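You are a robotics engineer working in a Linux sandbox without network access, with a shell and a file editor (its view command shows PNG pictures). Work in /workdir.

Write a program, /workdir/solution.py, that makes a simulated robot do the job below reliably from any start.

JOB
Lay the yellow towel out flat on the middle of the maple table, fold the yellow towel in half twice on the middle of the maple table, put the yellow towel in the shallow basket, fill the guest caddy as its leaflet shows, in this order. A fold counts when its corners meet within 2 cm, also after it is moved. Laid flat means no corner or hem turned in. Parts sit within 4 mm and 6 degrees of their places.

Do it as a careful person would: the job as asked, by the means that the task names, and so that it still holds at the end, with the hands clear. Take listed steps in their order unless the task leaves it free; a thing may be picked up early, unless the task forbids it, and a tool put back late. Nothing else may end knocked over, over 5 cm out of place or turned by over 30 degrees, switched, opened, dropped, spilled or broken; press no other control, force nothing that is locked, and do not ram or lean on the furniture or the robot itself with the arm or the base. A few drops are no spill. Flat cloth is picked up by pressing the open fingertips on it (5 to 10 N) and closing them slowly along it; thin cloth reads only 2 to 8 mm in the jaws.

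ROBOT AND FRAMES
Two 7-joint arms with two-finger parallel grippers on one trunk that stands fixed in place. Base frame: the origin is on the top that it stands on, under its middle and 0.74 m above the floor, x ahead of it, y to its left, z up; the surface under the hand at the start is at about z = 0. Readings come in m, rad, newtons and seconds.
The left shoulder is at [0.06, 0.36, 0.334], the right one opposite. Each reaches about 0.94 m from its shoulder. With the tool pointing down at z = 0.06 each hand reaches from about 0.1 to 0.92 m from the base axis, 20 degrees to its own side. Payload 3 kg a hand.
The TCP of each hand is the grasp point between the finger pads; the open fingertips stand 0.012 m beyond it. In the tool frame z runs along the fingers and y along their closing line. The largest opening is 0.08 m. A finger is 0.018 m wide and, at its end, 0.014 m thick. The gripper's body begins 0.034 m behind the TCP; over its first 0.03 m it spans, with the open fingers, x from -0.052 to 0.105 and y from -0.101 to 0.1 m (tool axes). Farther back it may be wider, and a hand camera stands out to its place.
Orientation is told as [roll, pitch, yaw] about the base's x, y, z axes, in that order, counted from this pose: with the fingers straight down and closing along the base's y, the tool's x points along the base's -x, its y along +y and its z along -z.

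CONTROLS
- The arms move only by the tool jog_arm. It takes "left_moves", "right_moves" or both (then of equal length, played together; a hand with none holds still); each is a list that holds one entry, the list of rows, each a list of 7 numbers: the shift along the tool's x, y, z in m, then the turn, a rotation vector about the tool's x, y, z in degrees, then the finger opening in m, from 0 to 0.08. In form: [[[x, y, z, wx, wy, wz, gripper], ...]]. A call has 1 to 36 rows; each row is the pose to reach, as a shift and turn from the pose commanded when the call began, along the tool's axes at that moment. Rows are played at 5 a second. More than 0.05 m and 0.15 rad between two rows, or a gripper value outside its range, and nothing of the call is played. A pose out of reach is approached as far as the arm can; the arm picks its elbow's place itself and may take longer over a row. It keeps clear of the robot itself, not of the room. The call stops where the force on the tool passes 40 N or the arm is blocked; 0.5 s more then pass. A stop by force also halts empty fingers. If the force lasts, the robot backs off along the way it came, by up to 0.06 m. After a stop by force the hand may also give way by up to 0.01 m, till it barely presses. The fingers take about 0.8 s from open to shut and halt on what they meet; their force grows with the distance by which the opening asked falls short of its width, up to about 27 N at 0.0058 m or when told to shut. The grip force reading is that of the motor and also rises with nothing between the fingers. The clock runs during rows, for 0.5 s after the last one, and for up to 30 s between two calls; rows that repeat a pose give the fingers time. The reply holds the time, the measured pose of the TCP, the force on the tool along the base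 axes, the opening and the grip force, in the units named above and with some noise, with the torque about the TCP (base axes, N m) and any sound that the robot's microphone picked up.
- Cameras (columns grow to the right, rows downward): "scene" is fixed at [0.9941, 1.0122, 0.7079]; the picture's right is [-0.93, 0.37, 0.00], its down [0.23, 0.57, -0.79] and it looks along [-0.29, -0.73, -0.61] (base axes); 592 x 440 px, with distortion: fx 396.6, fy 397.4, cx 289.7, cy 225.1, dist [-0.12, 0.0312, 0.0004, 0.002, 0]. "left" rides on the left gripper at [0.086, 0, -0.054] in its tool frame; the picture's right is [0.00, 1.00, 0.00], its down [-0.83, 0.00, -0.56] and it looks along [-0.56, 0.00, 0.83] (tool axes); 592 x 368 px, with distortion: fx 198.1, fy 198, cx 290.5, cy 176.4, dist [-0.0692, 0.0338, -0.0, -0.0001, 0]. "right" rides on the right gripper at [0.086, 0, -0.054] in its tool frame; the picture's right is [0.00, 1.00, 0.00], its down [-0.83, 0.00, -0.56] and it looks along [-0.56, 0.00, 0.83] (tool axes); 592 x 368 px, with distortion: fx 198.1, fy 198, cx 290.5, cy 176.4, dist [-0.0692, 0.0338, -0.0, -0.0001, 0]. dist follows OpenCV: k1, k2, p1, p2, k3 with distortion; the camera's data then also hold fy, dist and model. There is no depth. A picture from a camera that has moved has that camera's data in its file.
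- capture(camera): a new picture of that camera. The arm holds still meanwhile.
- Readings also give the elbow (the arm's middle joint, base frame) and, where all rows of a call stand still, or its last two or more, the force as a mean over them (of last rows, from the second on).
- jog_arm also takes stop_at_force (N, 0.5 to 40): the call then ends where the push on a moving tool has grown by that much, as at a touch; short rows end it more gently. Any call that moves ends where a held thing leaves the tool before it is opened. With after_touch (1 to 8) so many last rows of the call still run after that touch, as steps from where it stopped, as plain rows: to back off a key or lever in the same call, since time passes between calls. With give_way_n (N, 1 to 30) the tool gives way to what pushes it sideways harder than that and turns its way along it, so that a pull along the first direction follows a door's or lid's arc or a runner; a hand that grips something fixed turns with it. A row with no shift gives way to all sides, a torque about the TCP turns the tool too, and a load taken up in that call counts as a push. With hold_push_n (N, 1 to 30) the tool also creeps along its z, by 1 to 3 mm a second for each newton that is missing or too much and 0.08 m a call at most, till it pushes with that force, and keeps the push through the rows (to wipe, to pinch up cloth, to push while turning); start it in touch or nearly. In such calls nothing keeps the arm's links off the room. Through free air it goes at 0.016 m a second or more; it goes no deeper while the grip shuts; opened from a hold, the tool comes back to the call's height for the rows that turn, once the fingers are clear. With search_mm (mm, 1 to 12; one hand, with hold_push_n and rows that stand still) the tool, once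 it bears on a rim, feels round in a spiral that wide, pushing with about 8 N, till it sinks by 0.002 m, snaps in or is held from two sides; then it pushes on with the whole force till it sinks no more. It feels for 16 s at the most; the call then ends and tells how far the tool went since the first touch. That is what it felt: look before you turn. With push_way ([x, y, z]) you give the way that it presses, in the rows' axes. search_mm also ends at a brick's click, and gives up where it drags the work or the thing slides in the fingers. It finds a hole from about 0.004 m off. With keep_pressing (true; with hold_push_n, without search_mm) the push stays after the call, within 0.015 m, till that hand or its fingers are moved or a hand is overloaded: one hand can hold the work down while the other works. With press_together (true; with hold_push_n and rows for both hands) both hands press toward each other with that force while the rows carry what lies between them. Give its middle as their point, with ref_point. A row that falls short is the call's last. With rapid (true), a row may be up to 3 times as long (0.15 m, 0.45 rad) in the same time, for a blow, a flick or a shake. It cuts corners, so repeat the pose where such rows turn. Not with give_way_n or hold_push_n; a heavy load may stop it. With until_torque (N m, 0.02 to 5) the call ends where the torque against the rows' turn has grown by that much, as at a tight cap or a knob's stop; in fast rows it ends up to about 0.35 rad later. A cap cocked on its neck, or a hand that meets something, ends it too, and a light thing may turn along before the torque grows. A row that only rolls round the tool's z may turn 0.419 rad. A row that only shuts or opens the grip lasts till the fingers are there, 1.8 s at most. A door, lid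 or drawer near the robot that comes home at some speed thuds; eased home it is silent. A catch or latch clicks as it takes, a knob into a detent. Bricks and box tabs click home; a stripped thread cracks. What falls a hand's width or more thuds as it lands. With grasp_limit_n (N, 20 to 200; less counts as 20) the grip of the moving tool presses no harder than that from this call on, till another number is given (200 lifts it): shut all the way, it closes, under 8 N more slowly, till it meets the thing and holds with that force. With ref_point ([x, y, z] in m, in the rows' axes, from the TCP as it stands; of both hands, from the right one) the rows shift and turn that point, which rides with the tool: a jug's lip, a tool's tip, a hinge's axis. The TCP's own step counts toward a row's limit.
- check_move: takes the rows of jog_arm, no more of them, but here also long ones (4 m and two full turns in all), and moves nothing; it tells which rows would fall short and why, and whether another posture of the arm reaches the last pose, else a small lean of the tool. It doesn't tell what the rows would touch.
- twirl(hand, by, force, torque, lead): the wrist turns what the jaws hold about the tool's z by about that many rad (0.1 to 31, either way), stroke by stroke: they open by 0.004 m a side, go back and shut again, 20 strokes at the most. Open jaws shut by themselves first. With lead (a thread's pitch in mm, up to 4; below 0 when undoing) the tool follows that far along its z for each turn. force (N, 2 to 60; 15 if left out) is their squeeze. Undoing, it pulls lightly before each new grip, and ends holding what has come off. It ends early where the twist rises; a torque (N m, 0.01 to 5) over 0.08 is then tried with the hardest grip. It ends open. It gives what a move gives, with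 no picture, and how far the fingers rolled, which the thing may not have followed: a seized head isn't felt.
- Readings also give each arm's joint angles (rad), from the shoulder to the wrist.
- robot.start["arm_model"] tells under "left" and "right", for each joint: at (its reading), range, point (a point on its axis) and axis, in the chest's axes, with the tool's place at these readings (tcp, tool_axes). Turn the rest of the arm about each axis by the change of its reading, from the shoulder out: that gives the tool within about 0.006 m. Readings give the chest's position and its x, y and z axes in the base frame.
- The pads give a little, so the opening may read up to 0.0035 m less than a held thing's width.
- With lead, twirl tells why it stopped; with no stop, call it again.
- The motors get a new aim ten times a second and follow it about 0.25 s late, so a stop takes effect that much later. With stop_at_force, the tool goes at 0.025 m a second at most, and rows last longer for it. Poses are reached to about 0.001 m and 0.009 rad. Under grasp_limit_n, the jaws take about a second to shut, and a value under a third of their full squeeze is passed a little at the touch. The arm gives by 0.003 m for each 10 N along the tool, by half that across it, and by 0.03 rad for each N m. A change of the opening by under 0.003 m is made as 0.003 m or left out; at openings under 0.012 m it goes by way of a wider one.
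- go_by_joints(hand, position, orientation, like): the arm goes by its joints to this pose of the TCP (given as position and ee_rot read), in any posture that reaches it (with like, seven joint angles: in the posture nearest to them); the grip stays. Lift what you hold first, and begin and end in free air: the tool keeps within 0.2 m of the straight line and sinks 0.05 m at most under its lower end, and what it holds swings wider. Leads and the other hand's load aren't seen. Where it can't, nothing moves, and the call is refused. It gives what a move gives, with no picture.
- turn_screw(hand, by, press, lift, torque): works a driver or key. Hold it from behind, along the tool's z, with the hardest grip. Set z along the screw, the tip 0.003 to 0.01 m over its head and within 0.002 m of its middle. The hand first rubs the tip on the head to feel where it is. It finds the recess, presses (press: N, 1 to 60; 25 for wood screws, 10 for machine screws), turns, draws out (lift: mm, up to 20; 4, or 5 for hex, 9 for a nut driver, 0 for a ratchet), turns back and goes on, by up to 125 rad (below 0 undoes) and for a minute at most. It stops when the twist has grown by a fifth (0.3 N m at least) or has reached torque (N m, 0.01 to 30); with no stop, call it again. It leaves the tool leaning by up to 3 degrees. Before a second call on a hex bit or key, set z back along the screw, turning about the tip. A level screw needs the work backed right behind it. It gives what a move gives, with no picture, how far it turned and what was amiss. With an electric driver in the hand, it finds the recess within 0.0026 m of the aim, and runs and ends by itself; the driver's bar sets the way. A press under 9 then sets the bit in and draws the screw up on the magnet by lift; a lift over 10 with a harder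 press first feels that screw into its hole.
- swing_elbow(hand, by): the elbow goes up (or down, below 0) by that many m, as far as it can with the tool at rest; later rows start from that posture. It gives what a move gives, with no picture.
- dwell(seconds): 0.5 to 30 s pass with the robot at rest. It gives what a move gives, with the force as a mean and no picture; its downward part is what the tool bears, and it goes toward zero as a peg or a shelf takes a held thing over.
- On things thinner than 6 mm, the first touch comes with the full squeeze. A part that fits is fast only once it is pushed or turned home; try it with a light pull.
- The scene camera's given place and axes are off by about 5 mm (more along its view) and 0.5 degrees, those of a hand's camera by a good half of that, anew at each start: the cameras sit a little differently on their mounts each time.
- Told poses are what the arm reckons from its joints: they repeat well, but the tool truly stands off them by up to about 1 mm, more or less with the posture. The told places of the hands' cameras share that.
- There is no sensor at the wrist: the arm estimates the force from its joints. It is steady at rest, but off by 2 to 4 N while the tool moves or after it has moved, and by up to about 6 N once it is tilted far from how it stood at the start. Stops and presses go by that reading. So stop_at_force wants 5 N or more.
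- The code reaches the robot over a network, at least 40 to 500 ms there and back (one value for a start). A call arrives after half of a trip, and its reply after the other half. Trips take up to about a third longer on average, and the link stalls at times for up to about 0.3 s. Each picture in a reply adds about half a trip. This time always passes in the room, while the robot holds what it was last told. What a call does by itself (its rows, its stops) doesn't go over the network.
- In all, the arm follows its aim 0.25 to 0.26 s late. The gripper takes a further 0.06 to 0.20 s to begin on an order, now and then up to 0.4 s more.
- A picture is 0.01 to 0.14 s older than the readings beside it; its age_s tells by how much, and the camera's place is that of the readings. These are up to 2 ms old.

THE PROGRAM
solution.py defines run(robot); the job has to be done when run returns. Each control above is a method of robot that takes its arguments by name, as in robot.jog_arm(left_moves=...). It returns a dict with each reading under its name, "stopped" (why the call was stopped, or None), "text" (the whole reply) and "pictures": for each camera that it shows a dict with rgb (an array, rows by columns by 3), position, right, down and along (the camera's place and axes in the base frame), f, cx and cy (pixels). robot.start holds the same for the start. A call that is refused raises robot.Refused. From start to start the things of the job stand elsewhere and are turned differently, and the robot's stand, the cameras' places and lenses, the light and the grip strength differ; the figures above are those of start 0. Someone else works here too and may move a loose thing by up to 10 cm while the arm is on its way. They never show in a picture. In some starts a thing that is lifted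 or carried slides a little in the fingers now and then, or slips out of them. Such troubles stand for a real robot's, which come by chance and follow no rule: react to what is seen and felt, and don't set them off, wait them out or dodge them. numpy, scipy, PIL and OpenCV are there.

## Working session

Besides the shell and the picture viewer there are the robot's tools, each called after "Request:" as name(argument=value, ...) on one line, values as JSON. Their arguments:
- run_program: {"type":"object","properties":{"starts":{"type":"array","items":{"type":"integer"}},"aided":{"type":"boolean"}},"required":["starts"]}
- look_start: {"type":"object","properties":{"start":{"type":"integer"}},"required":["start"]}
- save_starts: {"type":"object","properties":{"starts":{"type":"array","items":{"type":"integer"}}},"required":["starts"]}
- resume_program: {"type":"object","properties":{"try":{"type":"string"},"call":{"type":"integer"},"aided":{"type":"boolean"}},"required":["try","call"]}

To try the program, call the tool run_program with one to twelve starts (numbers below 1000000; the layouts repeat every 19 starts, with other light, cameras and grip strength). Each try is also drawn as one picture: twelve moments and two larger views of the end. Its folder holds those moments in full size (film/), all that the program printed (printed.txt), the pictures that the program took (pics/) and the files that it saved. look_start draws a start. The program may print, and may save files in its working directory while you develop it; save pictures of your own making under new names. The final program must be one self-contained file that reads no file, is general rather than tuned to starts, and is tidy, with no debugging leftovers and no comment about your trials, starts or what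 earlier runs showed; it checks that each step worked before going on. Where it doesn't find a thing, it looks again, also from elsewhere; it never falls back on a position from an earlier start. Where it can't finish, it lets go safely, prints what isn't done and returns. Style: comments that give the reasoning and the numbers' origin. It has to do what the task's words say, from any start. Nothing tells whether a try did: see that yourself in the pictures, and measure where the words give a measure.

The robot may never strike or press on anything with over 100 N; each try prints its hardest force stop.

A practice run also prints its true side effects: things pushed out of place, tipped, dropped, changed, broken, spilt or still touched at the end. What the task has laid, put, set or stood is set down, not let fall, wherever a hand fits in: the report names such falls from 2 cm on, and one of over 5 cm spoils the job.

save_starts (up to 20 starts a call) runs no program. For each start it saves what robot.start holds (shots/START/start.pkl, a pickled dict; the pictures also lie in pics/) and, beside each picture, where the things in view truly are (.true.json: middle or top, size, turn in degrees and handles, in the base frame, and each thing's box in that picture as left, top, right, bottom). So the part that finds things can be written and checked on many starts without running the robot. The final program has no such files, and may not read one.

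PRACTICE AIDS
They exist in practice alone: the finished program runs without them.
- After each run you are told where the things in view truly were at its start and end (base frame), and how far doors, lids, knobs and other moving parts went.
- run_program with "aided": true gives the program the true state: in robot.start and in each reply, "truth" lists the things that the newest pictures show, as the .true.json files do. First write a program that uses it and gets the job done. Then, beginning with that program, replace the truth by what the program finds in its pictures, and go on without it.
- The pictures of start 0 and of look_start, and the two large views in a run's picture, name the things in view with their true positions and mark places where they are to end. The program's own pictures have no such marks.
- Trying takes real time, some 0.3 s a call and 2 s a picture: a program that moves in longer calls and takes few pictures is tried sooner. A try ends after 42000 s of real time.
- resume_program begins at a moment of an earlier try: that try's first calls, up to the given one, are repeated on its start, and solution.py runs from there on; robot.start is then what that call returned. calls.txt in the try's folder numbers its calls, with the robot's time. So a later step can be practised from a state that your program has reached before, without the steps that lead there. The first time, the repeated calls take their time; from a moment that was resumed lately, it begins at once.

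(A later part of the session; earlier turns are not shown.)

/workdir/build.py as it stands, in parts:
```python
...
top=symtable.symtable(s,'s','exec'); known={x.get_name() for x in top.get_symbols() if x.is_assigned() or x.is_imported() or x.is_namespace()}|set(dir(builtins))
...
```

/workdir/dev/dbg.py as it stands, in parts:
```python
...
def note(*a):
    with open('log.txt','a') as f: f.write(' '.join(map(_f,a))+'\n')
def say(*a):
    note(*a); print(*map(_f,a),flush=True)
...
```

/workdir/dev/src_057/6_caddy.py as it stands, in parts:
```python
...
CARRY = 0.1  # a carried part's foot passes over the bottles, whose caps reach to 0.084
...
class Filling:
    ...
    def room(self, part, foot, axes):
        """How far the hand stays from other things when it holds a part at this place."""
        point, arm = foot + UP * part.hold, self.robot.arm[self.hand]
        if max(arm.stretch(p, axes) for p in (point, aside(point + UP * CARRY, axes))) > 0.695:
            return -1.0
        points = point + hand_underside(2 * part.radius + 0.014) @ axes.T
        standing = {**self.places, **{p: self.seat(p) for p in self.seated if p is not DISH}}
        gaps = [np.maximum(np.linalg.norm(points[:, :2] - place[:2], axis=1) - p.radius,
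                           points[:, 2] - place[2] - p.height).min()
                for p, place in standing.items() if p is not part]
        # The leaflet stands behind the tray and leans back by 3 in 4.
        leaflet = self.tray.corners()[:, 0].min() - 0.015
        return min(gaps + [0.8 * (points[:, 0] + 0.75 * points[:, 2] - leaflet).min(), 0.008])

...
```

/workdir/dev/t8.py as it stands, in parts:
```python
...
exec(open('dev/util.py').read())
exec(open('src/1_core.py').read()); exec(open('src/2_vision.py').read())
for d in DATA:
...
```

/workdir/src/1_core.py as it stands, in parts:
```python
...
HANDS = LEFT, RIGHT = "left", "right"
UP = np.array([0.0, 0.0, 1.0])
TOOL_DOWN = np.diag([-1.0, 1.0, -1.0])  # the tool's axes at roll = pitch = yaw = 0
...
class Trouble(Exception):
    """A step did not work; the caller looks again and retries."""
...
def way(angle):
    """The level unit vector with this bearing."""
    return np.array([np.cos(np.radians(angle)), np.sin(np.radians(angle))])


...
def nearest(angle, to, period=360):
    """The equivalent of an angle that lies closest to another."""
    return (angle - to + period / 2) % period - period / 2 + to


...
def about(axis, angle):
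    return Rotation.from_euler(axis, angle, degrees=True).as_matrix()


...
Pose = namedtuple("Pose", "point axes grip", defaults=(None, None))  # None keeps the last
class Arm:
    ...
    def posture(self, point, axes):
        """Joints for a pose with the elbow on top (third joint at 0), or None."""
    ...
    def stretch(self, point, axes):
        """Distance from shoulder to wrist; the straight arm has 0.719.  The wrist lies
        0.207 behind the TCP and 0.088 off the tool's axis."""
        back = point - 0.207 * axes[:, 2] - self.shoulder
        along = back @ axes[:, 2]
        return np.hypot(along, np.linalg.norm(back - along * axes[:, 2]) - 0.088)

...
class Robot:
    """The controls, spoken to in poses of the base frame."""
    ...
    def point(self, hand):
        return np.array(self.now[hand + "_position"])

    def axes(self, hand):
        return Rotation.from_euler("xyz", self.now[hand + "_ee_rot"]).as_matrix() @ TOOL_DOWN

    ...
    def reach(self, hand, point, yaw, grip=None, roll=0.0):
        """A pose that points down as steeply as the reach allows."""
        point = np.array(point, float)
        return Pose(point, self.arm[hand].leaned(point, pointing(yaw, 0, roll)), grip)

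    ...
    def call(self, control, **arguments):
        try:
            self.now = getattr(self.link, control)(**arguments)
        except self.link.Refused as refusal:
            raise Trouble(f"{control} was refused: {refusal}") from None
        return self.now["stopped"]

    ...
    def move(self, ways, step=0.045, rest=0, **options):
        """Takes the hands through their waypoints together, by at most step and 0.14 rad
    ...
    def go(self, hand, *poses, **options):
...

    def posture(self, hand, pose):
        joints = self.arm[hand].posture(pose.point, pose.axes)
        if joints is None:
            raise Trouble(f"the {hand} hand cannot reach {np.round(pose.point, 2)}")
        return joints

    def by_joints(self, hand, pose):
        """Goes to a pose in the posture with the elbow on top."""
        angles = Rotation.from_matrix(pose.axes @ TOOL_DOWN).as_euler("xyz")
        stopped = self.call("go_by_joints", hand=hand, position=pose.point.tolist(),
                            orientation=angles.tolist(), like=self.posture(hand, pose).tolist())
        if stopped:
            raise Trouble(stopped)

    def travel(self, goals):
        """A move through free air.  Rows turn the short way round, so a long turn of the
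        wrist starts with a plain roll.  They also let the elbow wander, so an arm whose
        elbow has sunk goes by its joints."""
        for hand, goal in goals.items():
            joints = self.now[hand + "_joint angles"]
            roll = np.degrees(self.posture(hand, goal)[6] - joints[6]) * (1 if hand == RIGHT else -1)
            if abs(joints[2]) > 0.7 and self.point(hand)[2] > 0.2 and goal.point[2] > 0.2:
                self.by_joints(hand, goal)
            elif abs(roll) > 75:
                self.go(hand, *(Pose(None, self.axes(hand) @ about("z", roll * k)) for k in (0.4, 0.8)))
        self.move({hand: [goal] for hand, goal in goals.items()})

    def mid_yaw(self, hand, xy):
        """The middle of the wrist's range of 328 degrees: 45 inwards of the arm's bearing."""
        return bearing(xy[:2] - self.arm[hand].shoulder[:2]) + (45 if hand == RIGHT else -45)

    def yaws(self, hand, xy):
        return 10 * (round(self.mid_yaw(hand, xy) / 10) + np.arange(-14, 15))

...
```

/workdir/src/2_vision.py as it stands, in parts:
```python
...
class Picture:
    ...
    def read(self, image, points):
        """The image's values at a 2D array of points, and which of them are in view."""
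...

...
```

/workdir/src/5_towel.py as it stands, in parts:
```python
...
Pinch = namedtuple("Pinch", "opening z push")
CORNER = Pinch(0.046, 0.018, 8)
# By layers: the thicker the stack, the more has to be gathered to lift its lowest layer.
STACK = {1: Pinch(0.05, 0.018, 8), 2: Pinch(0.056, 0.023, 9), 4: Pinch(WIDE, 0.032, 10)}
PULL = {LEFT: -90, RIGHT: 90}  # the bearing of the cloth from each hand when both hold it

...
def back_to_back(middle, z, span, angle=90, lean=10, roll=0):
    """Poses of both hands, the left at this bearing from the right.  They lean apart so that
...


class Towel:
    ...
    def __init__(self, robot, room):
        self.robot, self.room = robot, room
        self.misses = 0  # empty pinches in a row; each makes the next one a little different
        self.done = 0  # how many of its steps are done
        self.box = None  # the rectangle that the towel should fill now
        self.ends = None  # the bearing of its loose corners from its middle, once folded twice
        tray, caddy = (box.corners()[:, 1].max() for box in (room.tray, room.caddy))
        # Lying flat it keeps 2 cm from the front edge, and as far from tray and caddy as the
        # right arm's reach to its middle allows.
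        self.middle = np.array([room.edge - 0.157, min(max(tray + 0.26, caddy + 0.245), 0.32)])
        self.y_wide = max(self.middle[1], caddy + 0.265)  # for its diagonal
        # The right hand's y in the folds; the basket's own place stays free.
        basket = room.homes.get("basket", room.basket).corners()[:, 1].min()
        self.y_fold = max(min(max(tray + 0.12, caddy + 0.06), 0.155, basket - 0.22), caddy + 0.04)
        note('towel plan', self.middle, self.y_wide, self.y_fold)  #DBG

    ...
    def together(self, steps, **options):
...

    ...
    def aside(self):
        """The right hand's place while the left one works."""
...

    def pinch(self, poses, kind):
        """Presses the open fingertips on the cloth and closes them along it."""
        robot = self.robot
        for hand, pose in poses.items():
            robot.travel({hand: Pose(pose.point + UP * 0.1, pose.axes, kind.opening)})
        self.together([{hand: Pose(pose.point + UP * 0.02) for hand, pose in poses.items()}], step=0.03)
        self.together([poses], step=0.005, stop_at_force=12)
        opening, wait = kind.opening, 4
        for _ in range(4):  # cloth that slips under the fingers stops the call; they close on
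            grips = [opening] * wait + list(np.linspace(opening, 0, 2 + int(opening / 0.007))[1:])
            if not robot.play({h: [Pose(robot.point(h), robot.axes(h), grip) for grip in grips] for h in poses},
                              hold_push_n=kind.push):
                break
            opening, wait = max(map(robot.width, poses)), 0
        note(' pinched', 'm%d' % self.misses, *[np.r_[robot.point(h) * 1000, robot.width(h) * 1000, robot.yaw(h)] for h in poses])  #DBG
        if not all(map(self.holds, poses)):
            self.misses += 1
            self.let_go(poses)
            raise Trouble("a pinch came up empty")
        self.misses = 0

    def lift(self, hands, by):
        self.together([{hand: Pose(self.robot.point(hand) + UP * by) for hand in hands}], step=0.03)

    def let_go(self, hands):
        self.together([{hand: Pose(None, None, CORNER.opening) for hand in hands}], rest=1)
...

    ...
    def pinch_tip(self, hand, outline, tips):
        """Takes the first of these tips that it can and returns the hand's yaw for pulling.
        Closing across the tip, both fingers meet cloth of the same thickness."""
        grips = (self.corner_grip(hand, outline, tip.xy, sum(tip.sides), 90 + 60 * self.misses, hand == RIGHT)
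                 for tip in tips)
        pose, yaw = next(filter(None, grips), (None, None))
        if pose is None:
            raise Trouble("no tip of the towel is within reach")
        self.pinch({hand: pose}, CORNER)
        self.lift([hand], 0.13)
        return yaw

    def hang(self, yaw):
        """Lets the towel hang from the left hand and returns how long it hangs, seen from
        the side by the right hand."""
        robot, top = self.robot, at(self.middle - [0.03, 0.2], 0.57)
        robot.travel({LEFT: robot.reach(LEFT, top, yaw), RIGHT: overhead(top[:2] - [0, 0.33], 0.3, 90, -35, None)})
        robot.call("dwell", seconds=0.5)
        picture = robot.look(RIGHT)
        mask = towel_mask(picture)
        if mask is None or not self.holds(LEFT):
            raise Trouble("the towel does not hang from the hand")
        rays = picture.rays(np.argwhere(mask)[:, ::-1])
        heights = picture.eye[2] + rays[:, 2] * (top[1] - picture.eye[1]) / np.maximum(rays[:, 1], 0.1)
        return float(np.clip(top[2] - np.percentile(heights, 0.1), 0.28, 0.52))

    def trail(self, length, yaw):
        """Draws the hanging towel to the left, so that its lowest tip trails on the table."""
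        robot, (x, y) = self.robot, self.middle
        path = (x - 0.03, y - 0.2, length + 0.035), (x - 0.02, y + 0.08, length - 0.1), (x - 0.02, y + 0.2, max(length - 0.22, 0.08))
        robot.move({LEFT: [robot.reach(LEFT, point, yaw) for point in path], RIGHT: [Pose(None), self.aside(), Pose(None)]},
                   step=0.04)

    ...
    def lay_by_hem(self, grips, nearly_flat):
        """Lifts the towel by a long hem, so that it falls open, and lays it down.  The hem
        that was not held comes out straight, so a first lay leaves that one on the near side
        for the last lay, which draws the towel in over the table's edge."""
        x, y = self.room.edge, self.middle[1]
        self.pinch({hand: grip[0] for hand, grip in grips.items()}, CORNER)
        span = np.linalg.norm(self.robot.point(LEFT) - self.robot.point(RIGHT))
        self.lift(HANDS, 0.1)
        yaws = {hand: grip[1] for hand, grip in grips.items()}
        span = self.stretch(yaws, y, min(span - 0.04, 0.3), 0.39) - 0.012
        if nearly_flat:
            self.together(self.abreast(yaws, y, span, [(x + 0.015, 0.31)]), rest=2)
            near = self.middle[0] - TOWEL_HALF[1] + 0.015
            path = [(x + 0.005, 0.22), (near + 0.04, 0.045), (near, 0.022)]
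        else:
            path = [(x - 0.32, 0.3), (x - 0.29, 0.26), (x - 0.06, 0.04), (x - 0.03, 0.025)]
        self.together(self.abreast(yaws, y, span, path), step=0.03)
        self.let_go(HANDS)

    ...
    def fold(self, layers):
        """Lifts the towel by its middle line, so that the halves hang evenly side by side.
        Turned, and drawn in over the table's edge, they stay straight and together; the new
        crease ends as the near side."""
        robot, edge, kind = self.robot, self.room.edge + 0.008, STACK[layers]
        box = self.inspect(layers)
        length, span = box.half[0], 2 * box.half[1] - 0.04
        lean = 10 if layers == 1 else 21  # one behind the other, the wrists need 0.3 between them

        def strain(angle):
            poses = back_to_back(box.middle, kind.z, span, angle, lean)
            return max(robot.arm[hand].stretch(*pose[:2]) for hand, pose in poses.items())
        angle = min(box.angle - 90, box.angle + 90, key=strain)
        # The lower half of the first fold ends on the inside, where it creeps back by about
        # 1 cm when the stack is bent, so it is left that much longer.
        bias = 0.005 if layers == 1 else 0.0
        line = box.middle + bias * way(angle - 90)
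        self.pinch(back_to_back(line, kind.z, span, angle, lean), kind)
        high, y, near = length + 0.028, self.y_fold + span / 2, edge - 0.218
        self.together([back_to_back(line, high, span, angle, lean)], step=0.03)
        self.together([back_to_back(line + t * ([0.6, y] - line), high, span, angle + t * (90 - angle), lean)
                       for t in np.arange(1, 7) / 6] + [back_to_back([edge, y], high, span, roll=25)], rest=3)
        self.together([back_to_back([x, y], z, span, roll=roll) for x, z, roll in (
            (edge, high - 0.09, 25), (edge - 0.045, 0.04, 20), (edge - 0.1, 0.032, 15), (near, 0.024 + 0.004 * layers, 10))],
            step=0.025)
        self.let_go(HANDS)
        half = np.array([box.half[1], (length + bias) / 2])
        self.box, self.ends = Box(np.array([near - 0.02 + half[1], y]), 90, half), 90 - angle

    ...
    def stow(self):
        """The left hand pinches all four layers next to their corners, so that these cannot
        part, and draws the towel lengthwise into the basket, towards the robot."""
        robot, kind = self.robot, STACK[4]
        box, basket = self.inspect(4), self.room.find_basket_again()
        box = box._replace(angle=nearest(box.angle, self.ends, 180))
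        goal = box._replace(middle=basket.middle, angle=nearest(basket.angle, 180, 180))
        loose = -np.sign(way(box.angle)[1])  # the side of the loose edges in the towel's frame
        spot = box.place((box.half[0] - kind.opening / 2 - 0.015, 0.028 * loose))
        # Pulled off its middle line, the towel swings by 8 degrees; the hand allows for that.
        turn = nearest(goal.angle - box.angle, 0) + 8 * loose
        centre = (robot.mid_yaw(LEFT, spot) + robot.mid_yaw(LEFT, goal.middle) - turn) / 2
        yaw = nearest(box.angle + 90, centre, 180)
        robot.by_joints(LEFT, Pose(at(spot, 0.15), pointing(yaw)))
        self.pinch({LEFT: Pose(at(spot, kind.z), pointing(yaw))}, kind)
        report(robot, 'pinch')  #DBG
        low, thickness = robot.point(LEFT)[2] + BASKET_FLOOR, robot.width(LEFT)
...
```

View /workdir/v/a.png

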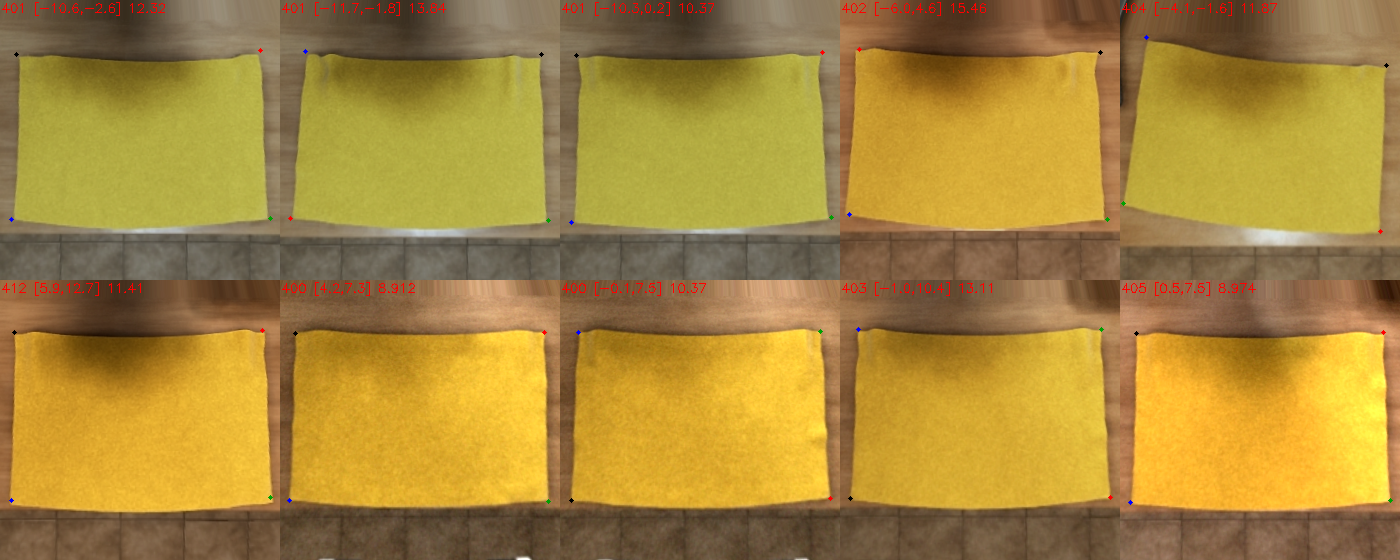

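```bash
cd /workdir; cp -r src dev/src_058; python3 - <<'E'
import re
def sub(f,a,b):
    s=open(f).read(); assert s.count(a)==1,(f,a,s.count(a)); open(f,'w').write(s.replace(a,b))
T='src/5_towel.py'
sub(T,"2: Pinch(0.056, 0.023, 9)","2: Pinch(0.068, 0.023, 9)")
sub(T,"""PULL = {LEFT""","""# Each quarter turn that a stack is bent moves a layer by 1 cm along the next (pi/2 times
# their distance), and friction keeps much of that.  The creases make up for it: each is set
# off the middle line towards the half that ends on top, and turned by a small angle.
CREASE = {1: (0.009, -0.55), 2: (0.004, 1.25)}
PULL = {LEFT""")
sub(T,"""        self.misses = 0  # empty pinches in a row; each makes the next one a little different""",
"""        self.misses = 0  # pinches in a row that lifted nothing; each changes the next a little""")
sub(T,"""        if not all(map(self.holds, poses)):
            self.misses += 1
            self.let_go(poses)
            raise Trouble("a pinch came up empty")
        self.misses = 0
""","""        if not all(map(self.holds, poses)):
            self.let_go(poses)
            raise Trouble("a pinch came up empty")

    def pick_up(self, poses, by):
        self.misses += 1
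        self.pinch(poses, CORNER)
        self.lift(poses, by)
        self.misses = 0
""")
sub(T,"""        Closing across the tip, both fingers meet cloth of the same thickness.\"\"\"""",
"""        Closing across the tip, both fingers meet cloth of the same thickness; a corner that
        lies quite flat may only give in to the next try, along a hem.\"\"\"""")
sub(T,"90 + 60 * self.misses","90 + 45 * self.misses")
sub(T,"""        self.pinch({hand: pose}, CORNER)
        self.lift([hand], 0.13)
        return yaw
""","""        self.pick_up({hand: pose}, 0.13)
        return yaw

    def dangle(self, point, yaw):
        \"\"\"The left hand's pose with the towel hanging from it, as near this yaw as it can.\"\"\"
        centre = self.robot.mid_yaw(LEFT, np.array(point))
        return self.robot.reach(LEFT, point, np.clip(yaw, centre - 145, centre + 145))
""")
sub(T,"robot.travel({LEFT: robot.reach(LEFT, top, yaw), RIGHT:","robot.travel({LEFT: self.dangle(top, yaw), RIGHT:")
sub(T,"{LEFT: [robot.reach(LEFT, point, yaw) for point in path]","{LEFT: [self.dangle(point, yaw) for point in path]")
sub(T,"""        self.pinch({hand: grip[0] for hand, grip in grips.items()}, CORNER)
        span = np.linalg.norm(self.robot.point(LEFT) - self.robot.point(RIGHT))
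        self.lift(HANDS, 0.1)
""","""        self.pick_up({hand: grip[0] for hand, grip in grips.items()}, 0.1)
        span = np.linalg.norm(self.robot.point(LEFT) - self.robot.point(RIGHT))
""")
a=open(T).read(); i=a.index("        length, span = box.half[0], 2"); j=a.index("        self.pinch(back_to_back(line")
a=a[:i]+'''        length, span = box.half[0], 2 * box.half[1] - 0.03 - 0.01 * layers
        lean = 10 if layers == 1 else 21  # one behind the other, the wrists need 0.3 between them
        side = 1 if self.middle[1] > 0 else -1  # the nearer arm takes the far end of the line
        bias, twist = CREASE[layers]
        angle = nearest(box.angle + 90, 90 - 90 * side, 180) + twist * side
        line = box.middle + bias * way(angle - 90)
'''+a[j:]
open(T,'w').write(a)
sub(T,"""        self.together([back_to_back(line, high, span, angle, lean)], step=0.03)
""","""        self.together([back_to_back(line, high, span, angle, lean)], step=0.03)
        note('  lifted', *map(robot.width, HANDS))  #DBG
""")
sub(T,"""            step=0.025)
        self.let_go(HANDS)
        half = np.array([box.half[1], (length + bias) / 2])""","""            step=0.025)
        note('  laid', *map(robot.width, HANDS))  #DBG
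        self.let_go(HANDS)
        half = np.array([box.half[1], (length + bias / 2) / 2])""")
sub(T,"kind.opening / 2 - 0.015, 0.028","kind.opening / 2 - 0.016, 0.028")
C='src/1_core.py'
a=open(C).read(); i=a.index("    def posture(self, hand, pose):"); j=a.index("    def mid_yaw(")
a=a[:i]+'''    def by_joints(self, hand, pose):
        """Goes to a pose in the posture with the elbow on top."""
        joints = self.arm[hand].posture(pose.point, pose.axes)
        if joints is None:
            raise Trouble(f"the {hand} hand cannot reach {np.round(pose.point, 2)}")
        angles = Rotation.from_matrix(pose.axes @ TOOL_DOWN).as_euler("xyz")
        stopped = self.call("go_by_joints", hand=hand, position=pose.point.tolist(),
                            orientation=angles.tolist(), like=joints.tolist())
        if stopped:
            raise Trouble(stopped)

    def travel(self, goals):
        """A move through free air.  Rows turn the short way round, so a long turn of the
        wrist starts with a plain roll.  They also let the elbow wander, so an arm whose
        elbow has sunk goes by its joints."""
        for hand, goal in goals.items():
            now, then = self.now[hand + "_joint angles"], self.arm[hand].posture(goal.point, goal.axes)
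            if then is None:  # the rows may still get there, with the elbow to one side
                continue
            roll = np.degrees(then[6] - now[6]) * (1 if hand == RIGHT else -1)
            if abs(now[2]) > 0.7 and self.point(hand)[2] > 0.2 and goal.point[2] > 0.2:
                self.by_joints(hand, goal)
            elif abs(roll) > 75:
                self.go(hand, *(Pose(None, self.axes(hand) @ about("z", roll * k)) for k in (0.4, 0.8)))
        self.move({hand: [goal] for hand, goal in goals.items()})

'''+a[j:]
open(C,'w').write(a)
sub(C,"""the straight arm has 0.719.  The wrist lies
        0.207""","""the straight arm has 0.719, the folded one 0.23.
        The wrist lies 0.207""")
sub('src/6_caddy.py',"""        if max(arm.stretch(p, axes) for p in (point, aside(point + UP * CARRY, axes))) > 0.695:
""","""        if not all(0.245 < arm.stretch(p, axes) < 0.695 for p in (point, aside(point + UP * CARRY, axes))):
""")
E
cat >> dev/dbg.py <<'E'
class _TimeUp(Exception): pass
_call=Robot.call
def _capped(self,control,**k):
    if self.now['time']>_CAP: raise _TimeUp
    return _call(self,control,**k)
Robot.call=_capped; _CAP=1000; _run=run
def run(link):
    try: _run(link)
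    except _TimeUp: say('TIME UP')
E
cat build.py; python3 build.py final; python3 dev/t14.py 2>&1 | cut -c1-170
```

```text
"""python3 build.py final | python3 build.py dev/m_xxx.py (development main)"""
import sys,glob,re
parts=[open(f).read() for f in sorted(glob.glob('/workdir/src/*.py'))]
s='\n'.join(parts)
if sys.argv[1]=='final':
    s=''.join(l for l in s.splitlines(True) if not l.rstrip().endswith('#DBG'))
else:
    s+=open('/workdir/dev/dbg.py').read()
    if sys.argv[1]!='debug': s+='\n\n'+open('/workdir/'+sys.argv[1]).read()
compile(s,'solution.py','exec')
open('/workdir/solution.py','w').write(s)
import symtable,builtins,ast
top=symtable.symtable(s,'s','exec'); known={x.get_name() for x in top.get_symbols() if x.is_assigned() or x.is_imported() or x.is_namespace()}|set(dir(builtins))
used=set()
def walk(t):
    for x in t.get_symbols():
        if x.is_referenced() and (x.is_global() or t is top):
            used.add(x.get_name())
            if x.get_name() not in known: print('UNDEFINED',x.get_name(),'in',t.get_name())
    for c in t.get_children(): walk(c)
walk(top)
tree=ast.parse(s); attrs={n.attr for n in ast.walk(tree) if isinstance(n,ast.Attribute)}
defs={n.name for c in ast.walk(tree) if isinstance(c,ast.ClassDef) for n in c.body if isinstance(n,ast.FunctionDef)}
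stored={n.attr for n in ast.walk(tree) if isinstance(n,ast.Attribute) and isinstance(n.ctx,ast.Store)}
for n in ast.walk(tree):
    if isinstance(n,ast.Attribute) and isinstance(n.value,ast.Name) and n.value.id in('self','robot') and n.attr not in defs|stored|{'middle','angle','half','start'}: print('UNKNOWN attr',n.attr,n.lineno)
if sys.argv[1]=='final': print('unused',known-used-set(dir(builtins))-{'run'},{d for d in defs-attrs if not d.startswith('__')})
print(len(s.splitlines()),'lines')
unused set() set()
1549 lines
layout 0 [0.583 0.243] 0.058 gap towel-basket 0.106 caddy 0.039 clear 0.026 ends 88.75 j7 [-2.84 -1.7 ] -3.64774 2.07694
layout 1 [0.583 0.295] 0.144 gap towel-basket 0.049 caddy 0.075 clear 0.026 ends 88.75 j7 [0.15 0.8 ] -3.64774 2.07694
layout 2 [0.583 0.298] 0.155 gap towel-basket 0.154 caddy 0.159 clear 0.026 ends 88.75 j7 [0.13 1.1 ] -3.64774 2.07694
layout 3 [0.583 0.221] 0.064 gap towel-basket 0.163 caddy 0.067 clear 0.026 ends 88.75 j7 [-2.85 -1.95] -3.64774 2.07694
layout 4 [0.583 0.255] 0.097 gap towel-basket 0.146 caddy 0.065 clear 0.026 ends 88.75 j7 [0.24 0.69] -3.64774 2.07694
layout 5 [0.583 0.32 ] 0.155 gap towel-basket 0.121 caddy 0.089 clear 0.026 ends 88.75 j7 [0.13 0.91] -3.64774 2.07694
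layout 6 [0.583 0.1  ] -0.04 gap towel-basket 0.107 caddy 0.152 clear 0.026 ends 88.75 j7 [-2.69 -1.51] -3.64774 2.07694
layout 7 [0.583 0.274] 0.089 gap towel-basket 0.048 caddy 0.038 clear 0.026 ends 88.75 j7 [-2.89 -1.92] -3.64774 2.07694
layout 8 [0.583 0.19 ] 0.049 gap towel-basket 0.057 caddy 0.115 clear 0.026 ends 88.75 j7 [-2.82 -1.73] -3.64774 2.07694
layout 9 [0.583 0.32 ] 0.155 gap towel-basket 0.104 caddy 0.083 clear 0.026 ends 88.75 j7 [0.13 0.86] -3.64774 2.07694
layout 10 [0.583 0.296] 0.155 gap towel-basket 0.108 caddy 0.087 clear 0.026 ends 88.75 j7 [0.13 0.85] -3.64774 2.07694
layout 11 [0.583 0.289] 0.149 gap towel-basket 0.183 caddy 0.149 clear 0.026 ends 88.75 j7 [0.14 0.78] -3.64774 2.07694
layout 12 [0.583 0.194] 0.054 gap towel-basket 0.146 caddy 0.131 clear 0.026 ends 88.75 j7 [0.31 1.1 ] -3.64774 2.07694
layout 13 [0.583 0.213] 0.06 gap towel-basket 0.042 caddy 0.068 clear 0.026 ends 88.75 j7 [0.3  1.17] -3.64774 2.07694
layout 14 [0.583 0.311] 0.143 gap towel-basket 0.114 caddy 0.056 clear 0.026 ends 88.75 j7 [0.16 0.92] -3.64774 2.07694
layout 15 [ 0.583 -0.091] -0.233 gap towel-basket 0.067 caddy 0.083 clear 0.026 ends -88.75 stretch left [ 0.607 -0.202  0.048] 0.7
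stretch left [ 0.607 -0.202  0.044] 0.701
stretch left [ 0.607 -0.202  0.04 ] 0.701
stretch left [ 0.607 -0.202  0.036] 0.702
stretch left [ 0.607 -0.202  0.032] 0.702
stretch left [ 0.607 -0.202  0.032] 0.702
stretch left [ 0.607 -0.202  0.032] 0.702
stretch left [ 0.607 -0.202  0.032] 0.702
stretch left [ 0.607 -0.202  0.032] 0.702
stretch left [ 0.607 -0.202  0.032] 0.702
stretch left [ 0.607 -0.202  0.032] 0.702
stretch left [ 0.607 -0.202  0.032] 0.702
stretch left [ 0.607 -0.202  0.032] 0.702
stretch left [ 0.607 -0.202  0.032] 0.702
stretch left [ 0.607 -0.202  0.032] 0.702
stretch left [ 0.607 -0.202  0.032] 0.702
stretch left [ 0.607 -0.202  0.032] 0.702
stretch left [ 0.607 -0.202  0.032] 0.702
stretch left [ 0.607 -0.202  0.032] 0.702
stretch left [ 0.607 -0.202  0.032] 0.702
stretch left [ 0.607 -0.202  0.032] 0.702
stretch left [ 0.607 -0.202  0.046] 0.701
j7 [ 0.8  -1.09] -3.64774 2.07694
layout 16 [0.583 0.3  ] 0.155 gap towel-basket 0.052 caddy 0.191 clear 0.026 ends 88.75 j7 [0.13 0.46] -3.64774 2.07694
layout 17 [0.583 0.199] 0.031 gap towel-basket 0.063 caddy 0.071 clear 0.026 ends 88.75 j7 [0.35 0.62] -3.64774 2.07694
layout 18 [0.583 0.2  ] 0.06 gap towel-basket 0.127 caddy 0.113 clear 0.026 ends 88.75 j7 [0.3  0.74] -3.64774 2.07694
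```

```bash
cd /workdir; for s in 399 403 404 406 408 412 415; do echo "== $s"; grep -v "merit" runs/058_start$s/log.txt | sed -n '/^calibrated/,$p' | sed -e 's/SHORT stopped in row \(.\) (\(.*\) hand): the held thing left the tool; the commanded pose is now the measured one/SLIP \1 \2/' | grep -v "^Trouble: stopped" | grep -B2 -A1 "SLIP\|^Trouble" | cut -c1-130; done
```

```text
== 399
  down [0.5,-0.6,6.5] [-0.1,-0.8,1.7]
  down [0.4,0.5,7.0] [-0.1,-1.4,0.5]
Trouble: the shampoo did not go down into its seat. 
  T trouble t=704 [0.4,-0.3,-19.3] [0.407, -0.098, 0.043] [0.004, 0.082] 0
--
body wash grip 130 130 0 [8.0,8.0]
  measured 0.8438 [0.209,0.429,0.215]
SLIP 4 right [0.406,-0.148,0.144,0.406,-0.148,0.152] [1.2,-0.1,-0.6,2.7,-0.1,0.5,-1.7]
  T trouble t=753 [1.3,-0.5,-101.1] [0.407, -0.148, 0.043] [0.004, 0.082] 0
body wash grip 130 130 0 [8.0,8.0]
  measured 0.8438 [0.441,0.117,-0.335]
SLIP 4 right [0.407,-0.146,0.152,0.407,-0.146,0.152] [1.3,-0.1,-0.8,2.7,-0.1,0.5,-1.6]
  T trouble t=776 [-2.9,-1.2,-108.8] [0.404, -0.147, 0.043] [0.004, 0.082] 0
--
  down [0.7,0.5,2.9] [1.1,-0.4,1.4]
  down [-0.1,0.9,3.7] [0.5,0.1,1.1]
Trouble: the soap did not go down into its seat. 
  T trouble t=923 [1.8,-2.5,-14.4] [0.48, -0.179, 0.015] [0.004, 0.026] 0
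== 403
  down [0.3,-0.2,2.9] [0.4,0.5,0.4]
  down [0.3,0.2,2.3] [1.1,0.8,0.7]
Trouble: the lotion did not go down into its seat. 
  T trouble t=1274 [-0.1,-0.7,-15.3] [0.422, -0.222, 0.043] [0.004, 0.082] 0
--
soap grip 60 20 12 [8.0,8.0]
  measured 0.9688 [0.285,-0.07,-0.688]
SLIP 4 right [0.486,-0.139,0.123,0.486,-0.139,0.124] [0.5,0.2,-0.0,2.3,-0.2,0.8,-0.4]
  T trouble t=1375 [-20.3,15.0,-108.4] [0.466, -0.124, 0.015] [0.004, 0.026] 0
== 404
  down [0.7,-1.0,3.3] [-0.4,1.6,0.1]
  down [1.054,-0.316,1.301] [0.9,0.9,0.3]
Trouble: the shampoo did not go down into its seat. 
  T trouble t=1200 [-2.4,-2.4,-16.3] [0.402, 0.048, 0.043] [0.004, 0.082] 0
--
body wash grip -120 -120 0 [8.0,8.0]
  measured 0.875 [0.234,0.579,0.671]
SLIP 4 left [0.405,-0.0,0.151,0.406,-0.0,0.152] [-0.6,0.7,1.4,2.3,-1.0,0.9,-0.6]
  T trouble t=1265 [-0.3,-0.6,-107.9] [0.405, -0.001, 0.043] [0.004, 0.082] 0
== 406
  down [0.3,0.0,3.6] [1.9,-1.2,-1.0]
  down [0.4,0.1,3.5] [0.4,-0.1,-0.5]
Trouble: the shampoo did not go down into its seat. 
  T trouble t=2183 [0.1,-0.6,-17.5] [0.408, -0.092, 0.043] [0.004, 0.082] 0
shampoo grip 130 130 0 [8.0,8.0]
  measured 0.9271 [0.064,0.956,-0.904]
SLIP 4 right [0.408,-0.092,0.152,0.408,-0.092,0.152] [0.7,0.0,-0.0,2.6,-0.0,0.5,-1.6]
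  T trouble t=2209 [-0.5,-1.2,-108.9] [0.407, -0.093, 0.043] [0.004, 0.082] 0
== 408
  down [1.1,0.6,3.5] [-1.8,0.6,1.2]
  down [0.5,0.0,3.5] [-2.0,0.5,1.9]
Trouble: the soap did not go down into its seat. 
  T trouble t=1511 [-0.2,-1.3,-15.6] [0.485, -0.021, 0.015] [0.004, 0.026] 0
== 412
lotion grip 60 70 0 [8.0,8.0]
  measured 0.8333 [0.04,-0.777,0.906]
SLIP 4 right [0.407,-0.248,0.151,0.407,-0.248,0.152] [0.3,-0.2,0.0,2.8,0.0,0.5,-0.7]
  T trouble t=513 [1.4,1.6,-108.2] [0.408, -0.246, 0.043] [0.004, 0.082] 0
--
dish grip 140 30 12 [8.0,8.0]
  measured 0.7969 [-0.738,0.404,-0.847]
SLIP 4 right [0.477,-0.105,0.123,0.477,-0.105,0.126] [0.4,0.2,0.2,2.5,-0.5,0.5,-1.4]
  T trouble t=598 [1.0,1.0,-108.4] [0.478, -0.104, 0.015] [0.004, 0.026] 0
== 415
  down [-0.6,-0.4,9.8] [1.9,-0.8,2.4]
  down [0.7,-0.0,3.9] [1.1,0.8,0.6]
Trouble: the dish did not go down into its seat. 
  T trouble t=494 [1.7,-1.5,-19.8] [0.48, -0.007, 0.015] [0.004, 0.026] 0
```

```bash
cd /workdir; python3 build.py debug
```

```text
1632 lines
```

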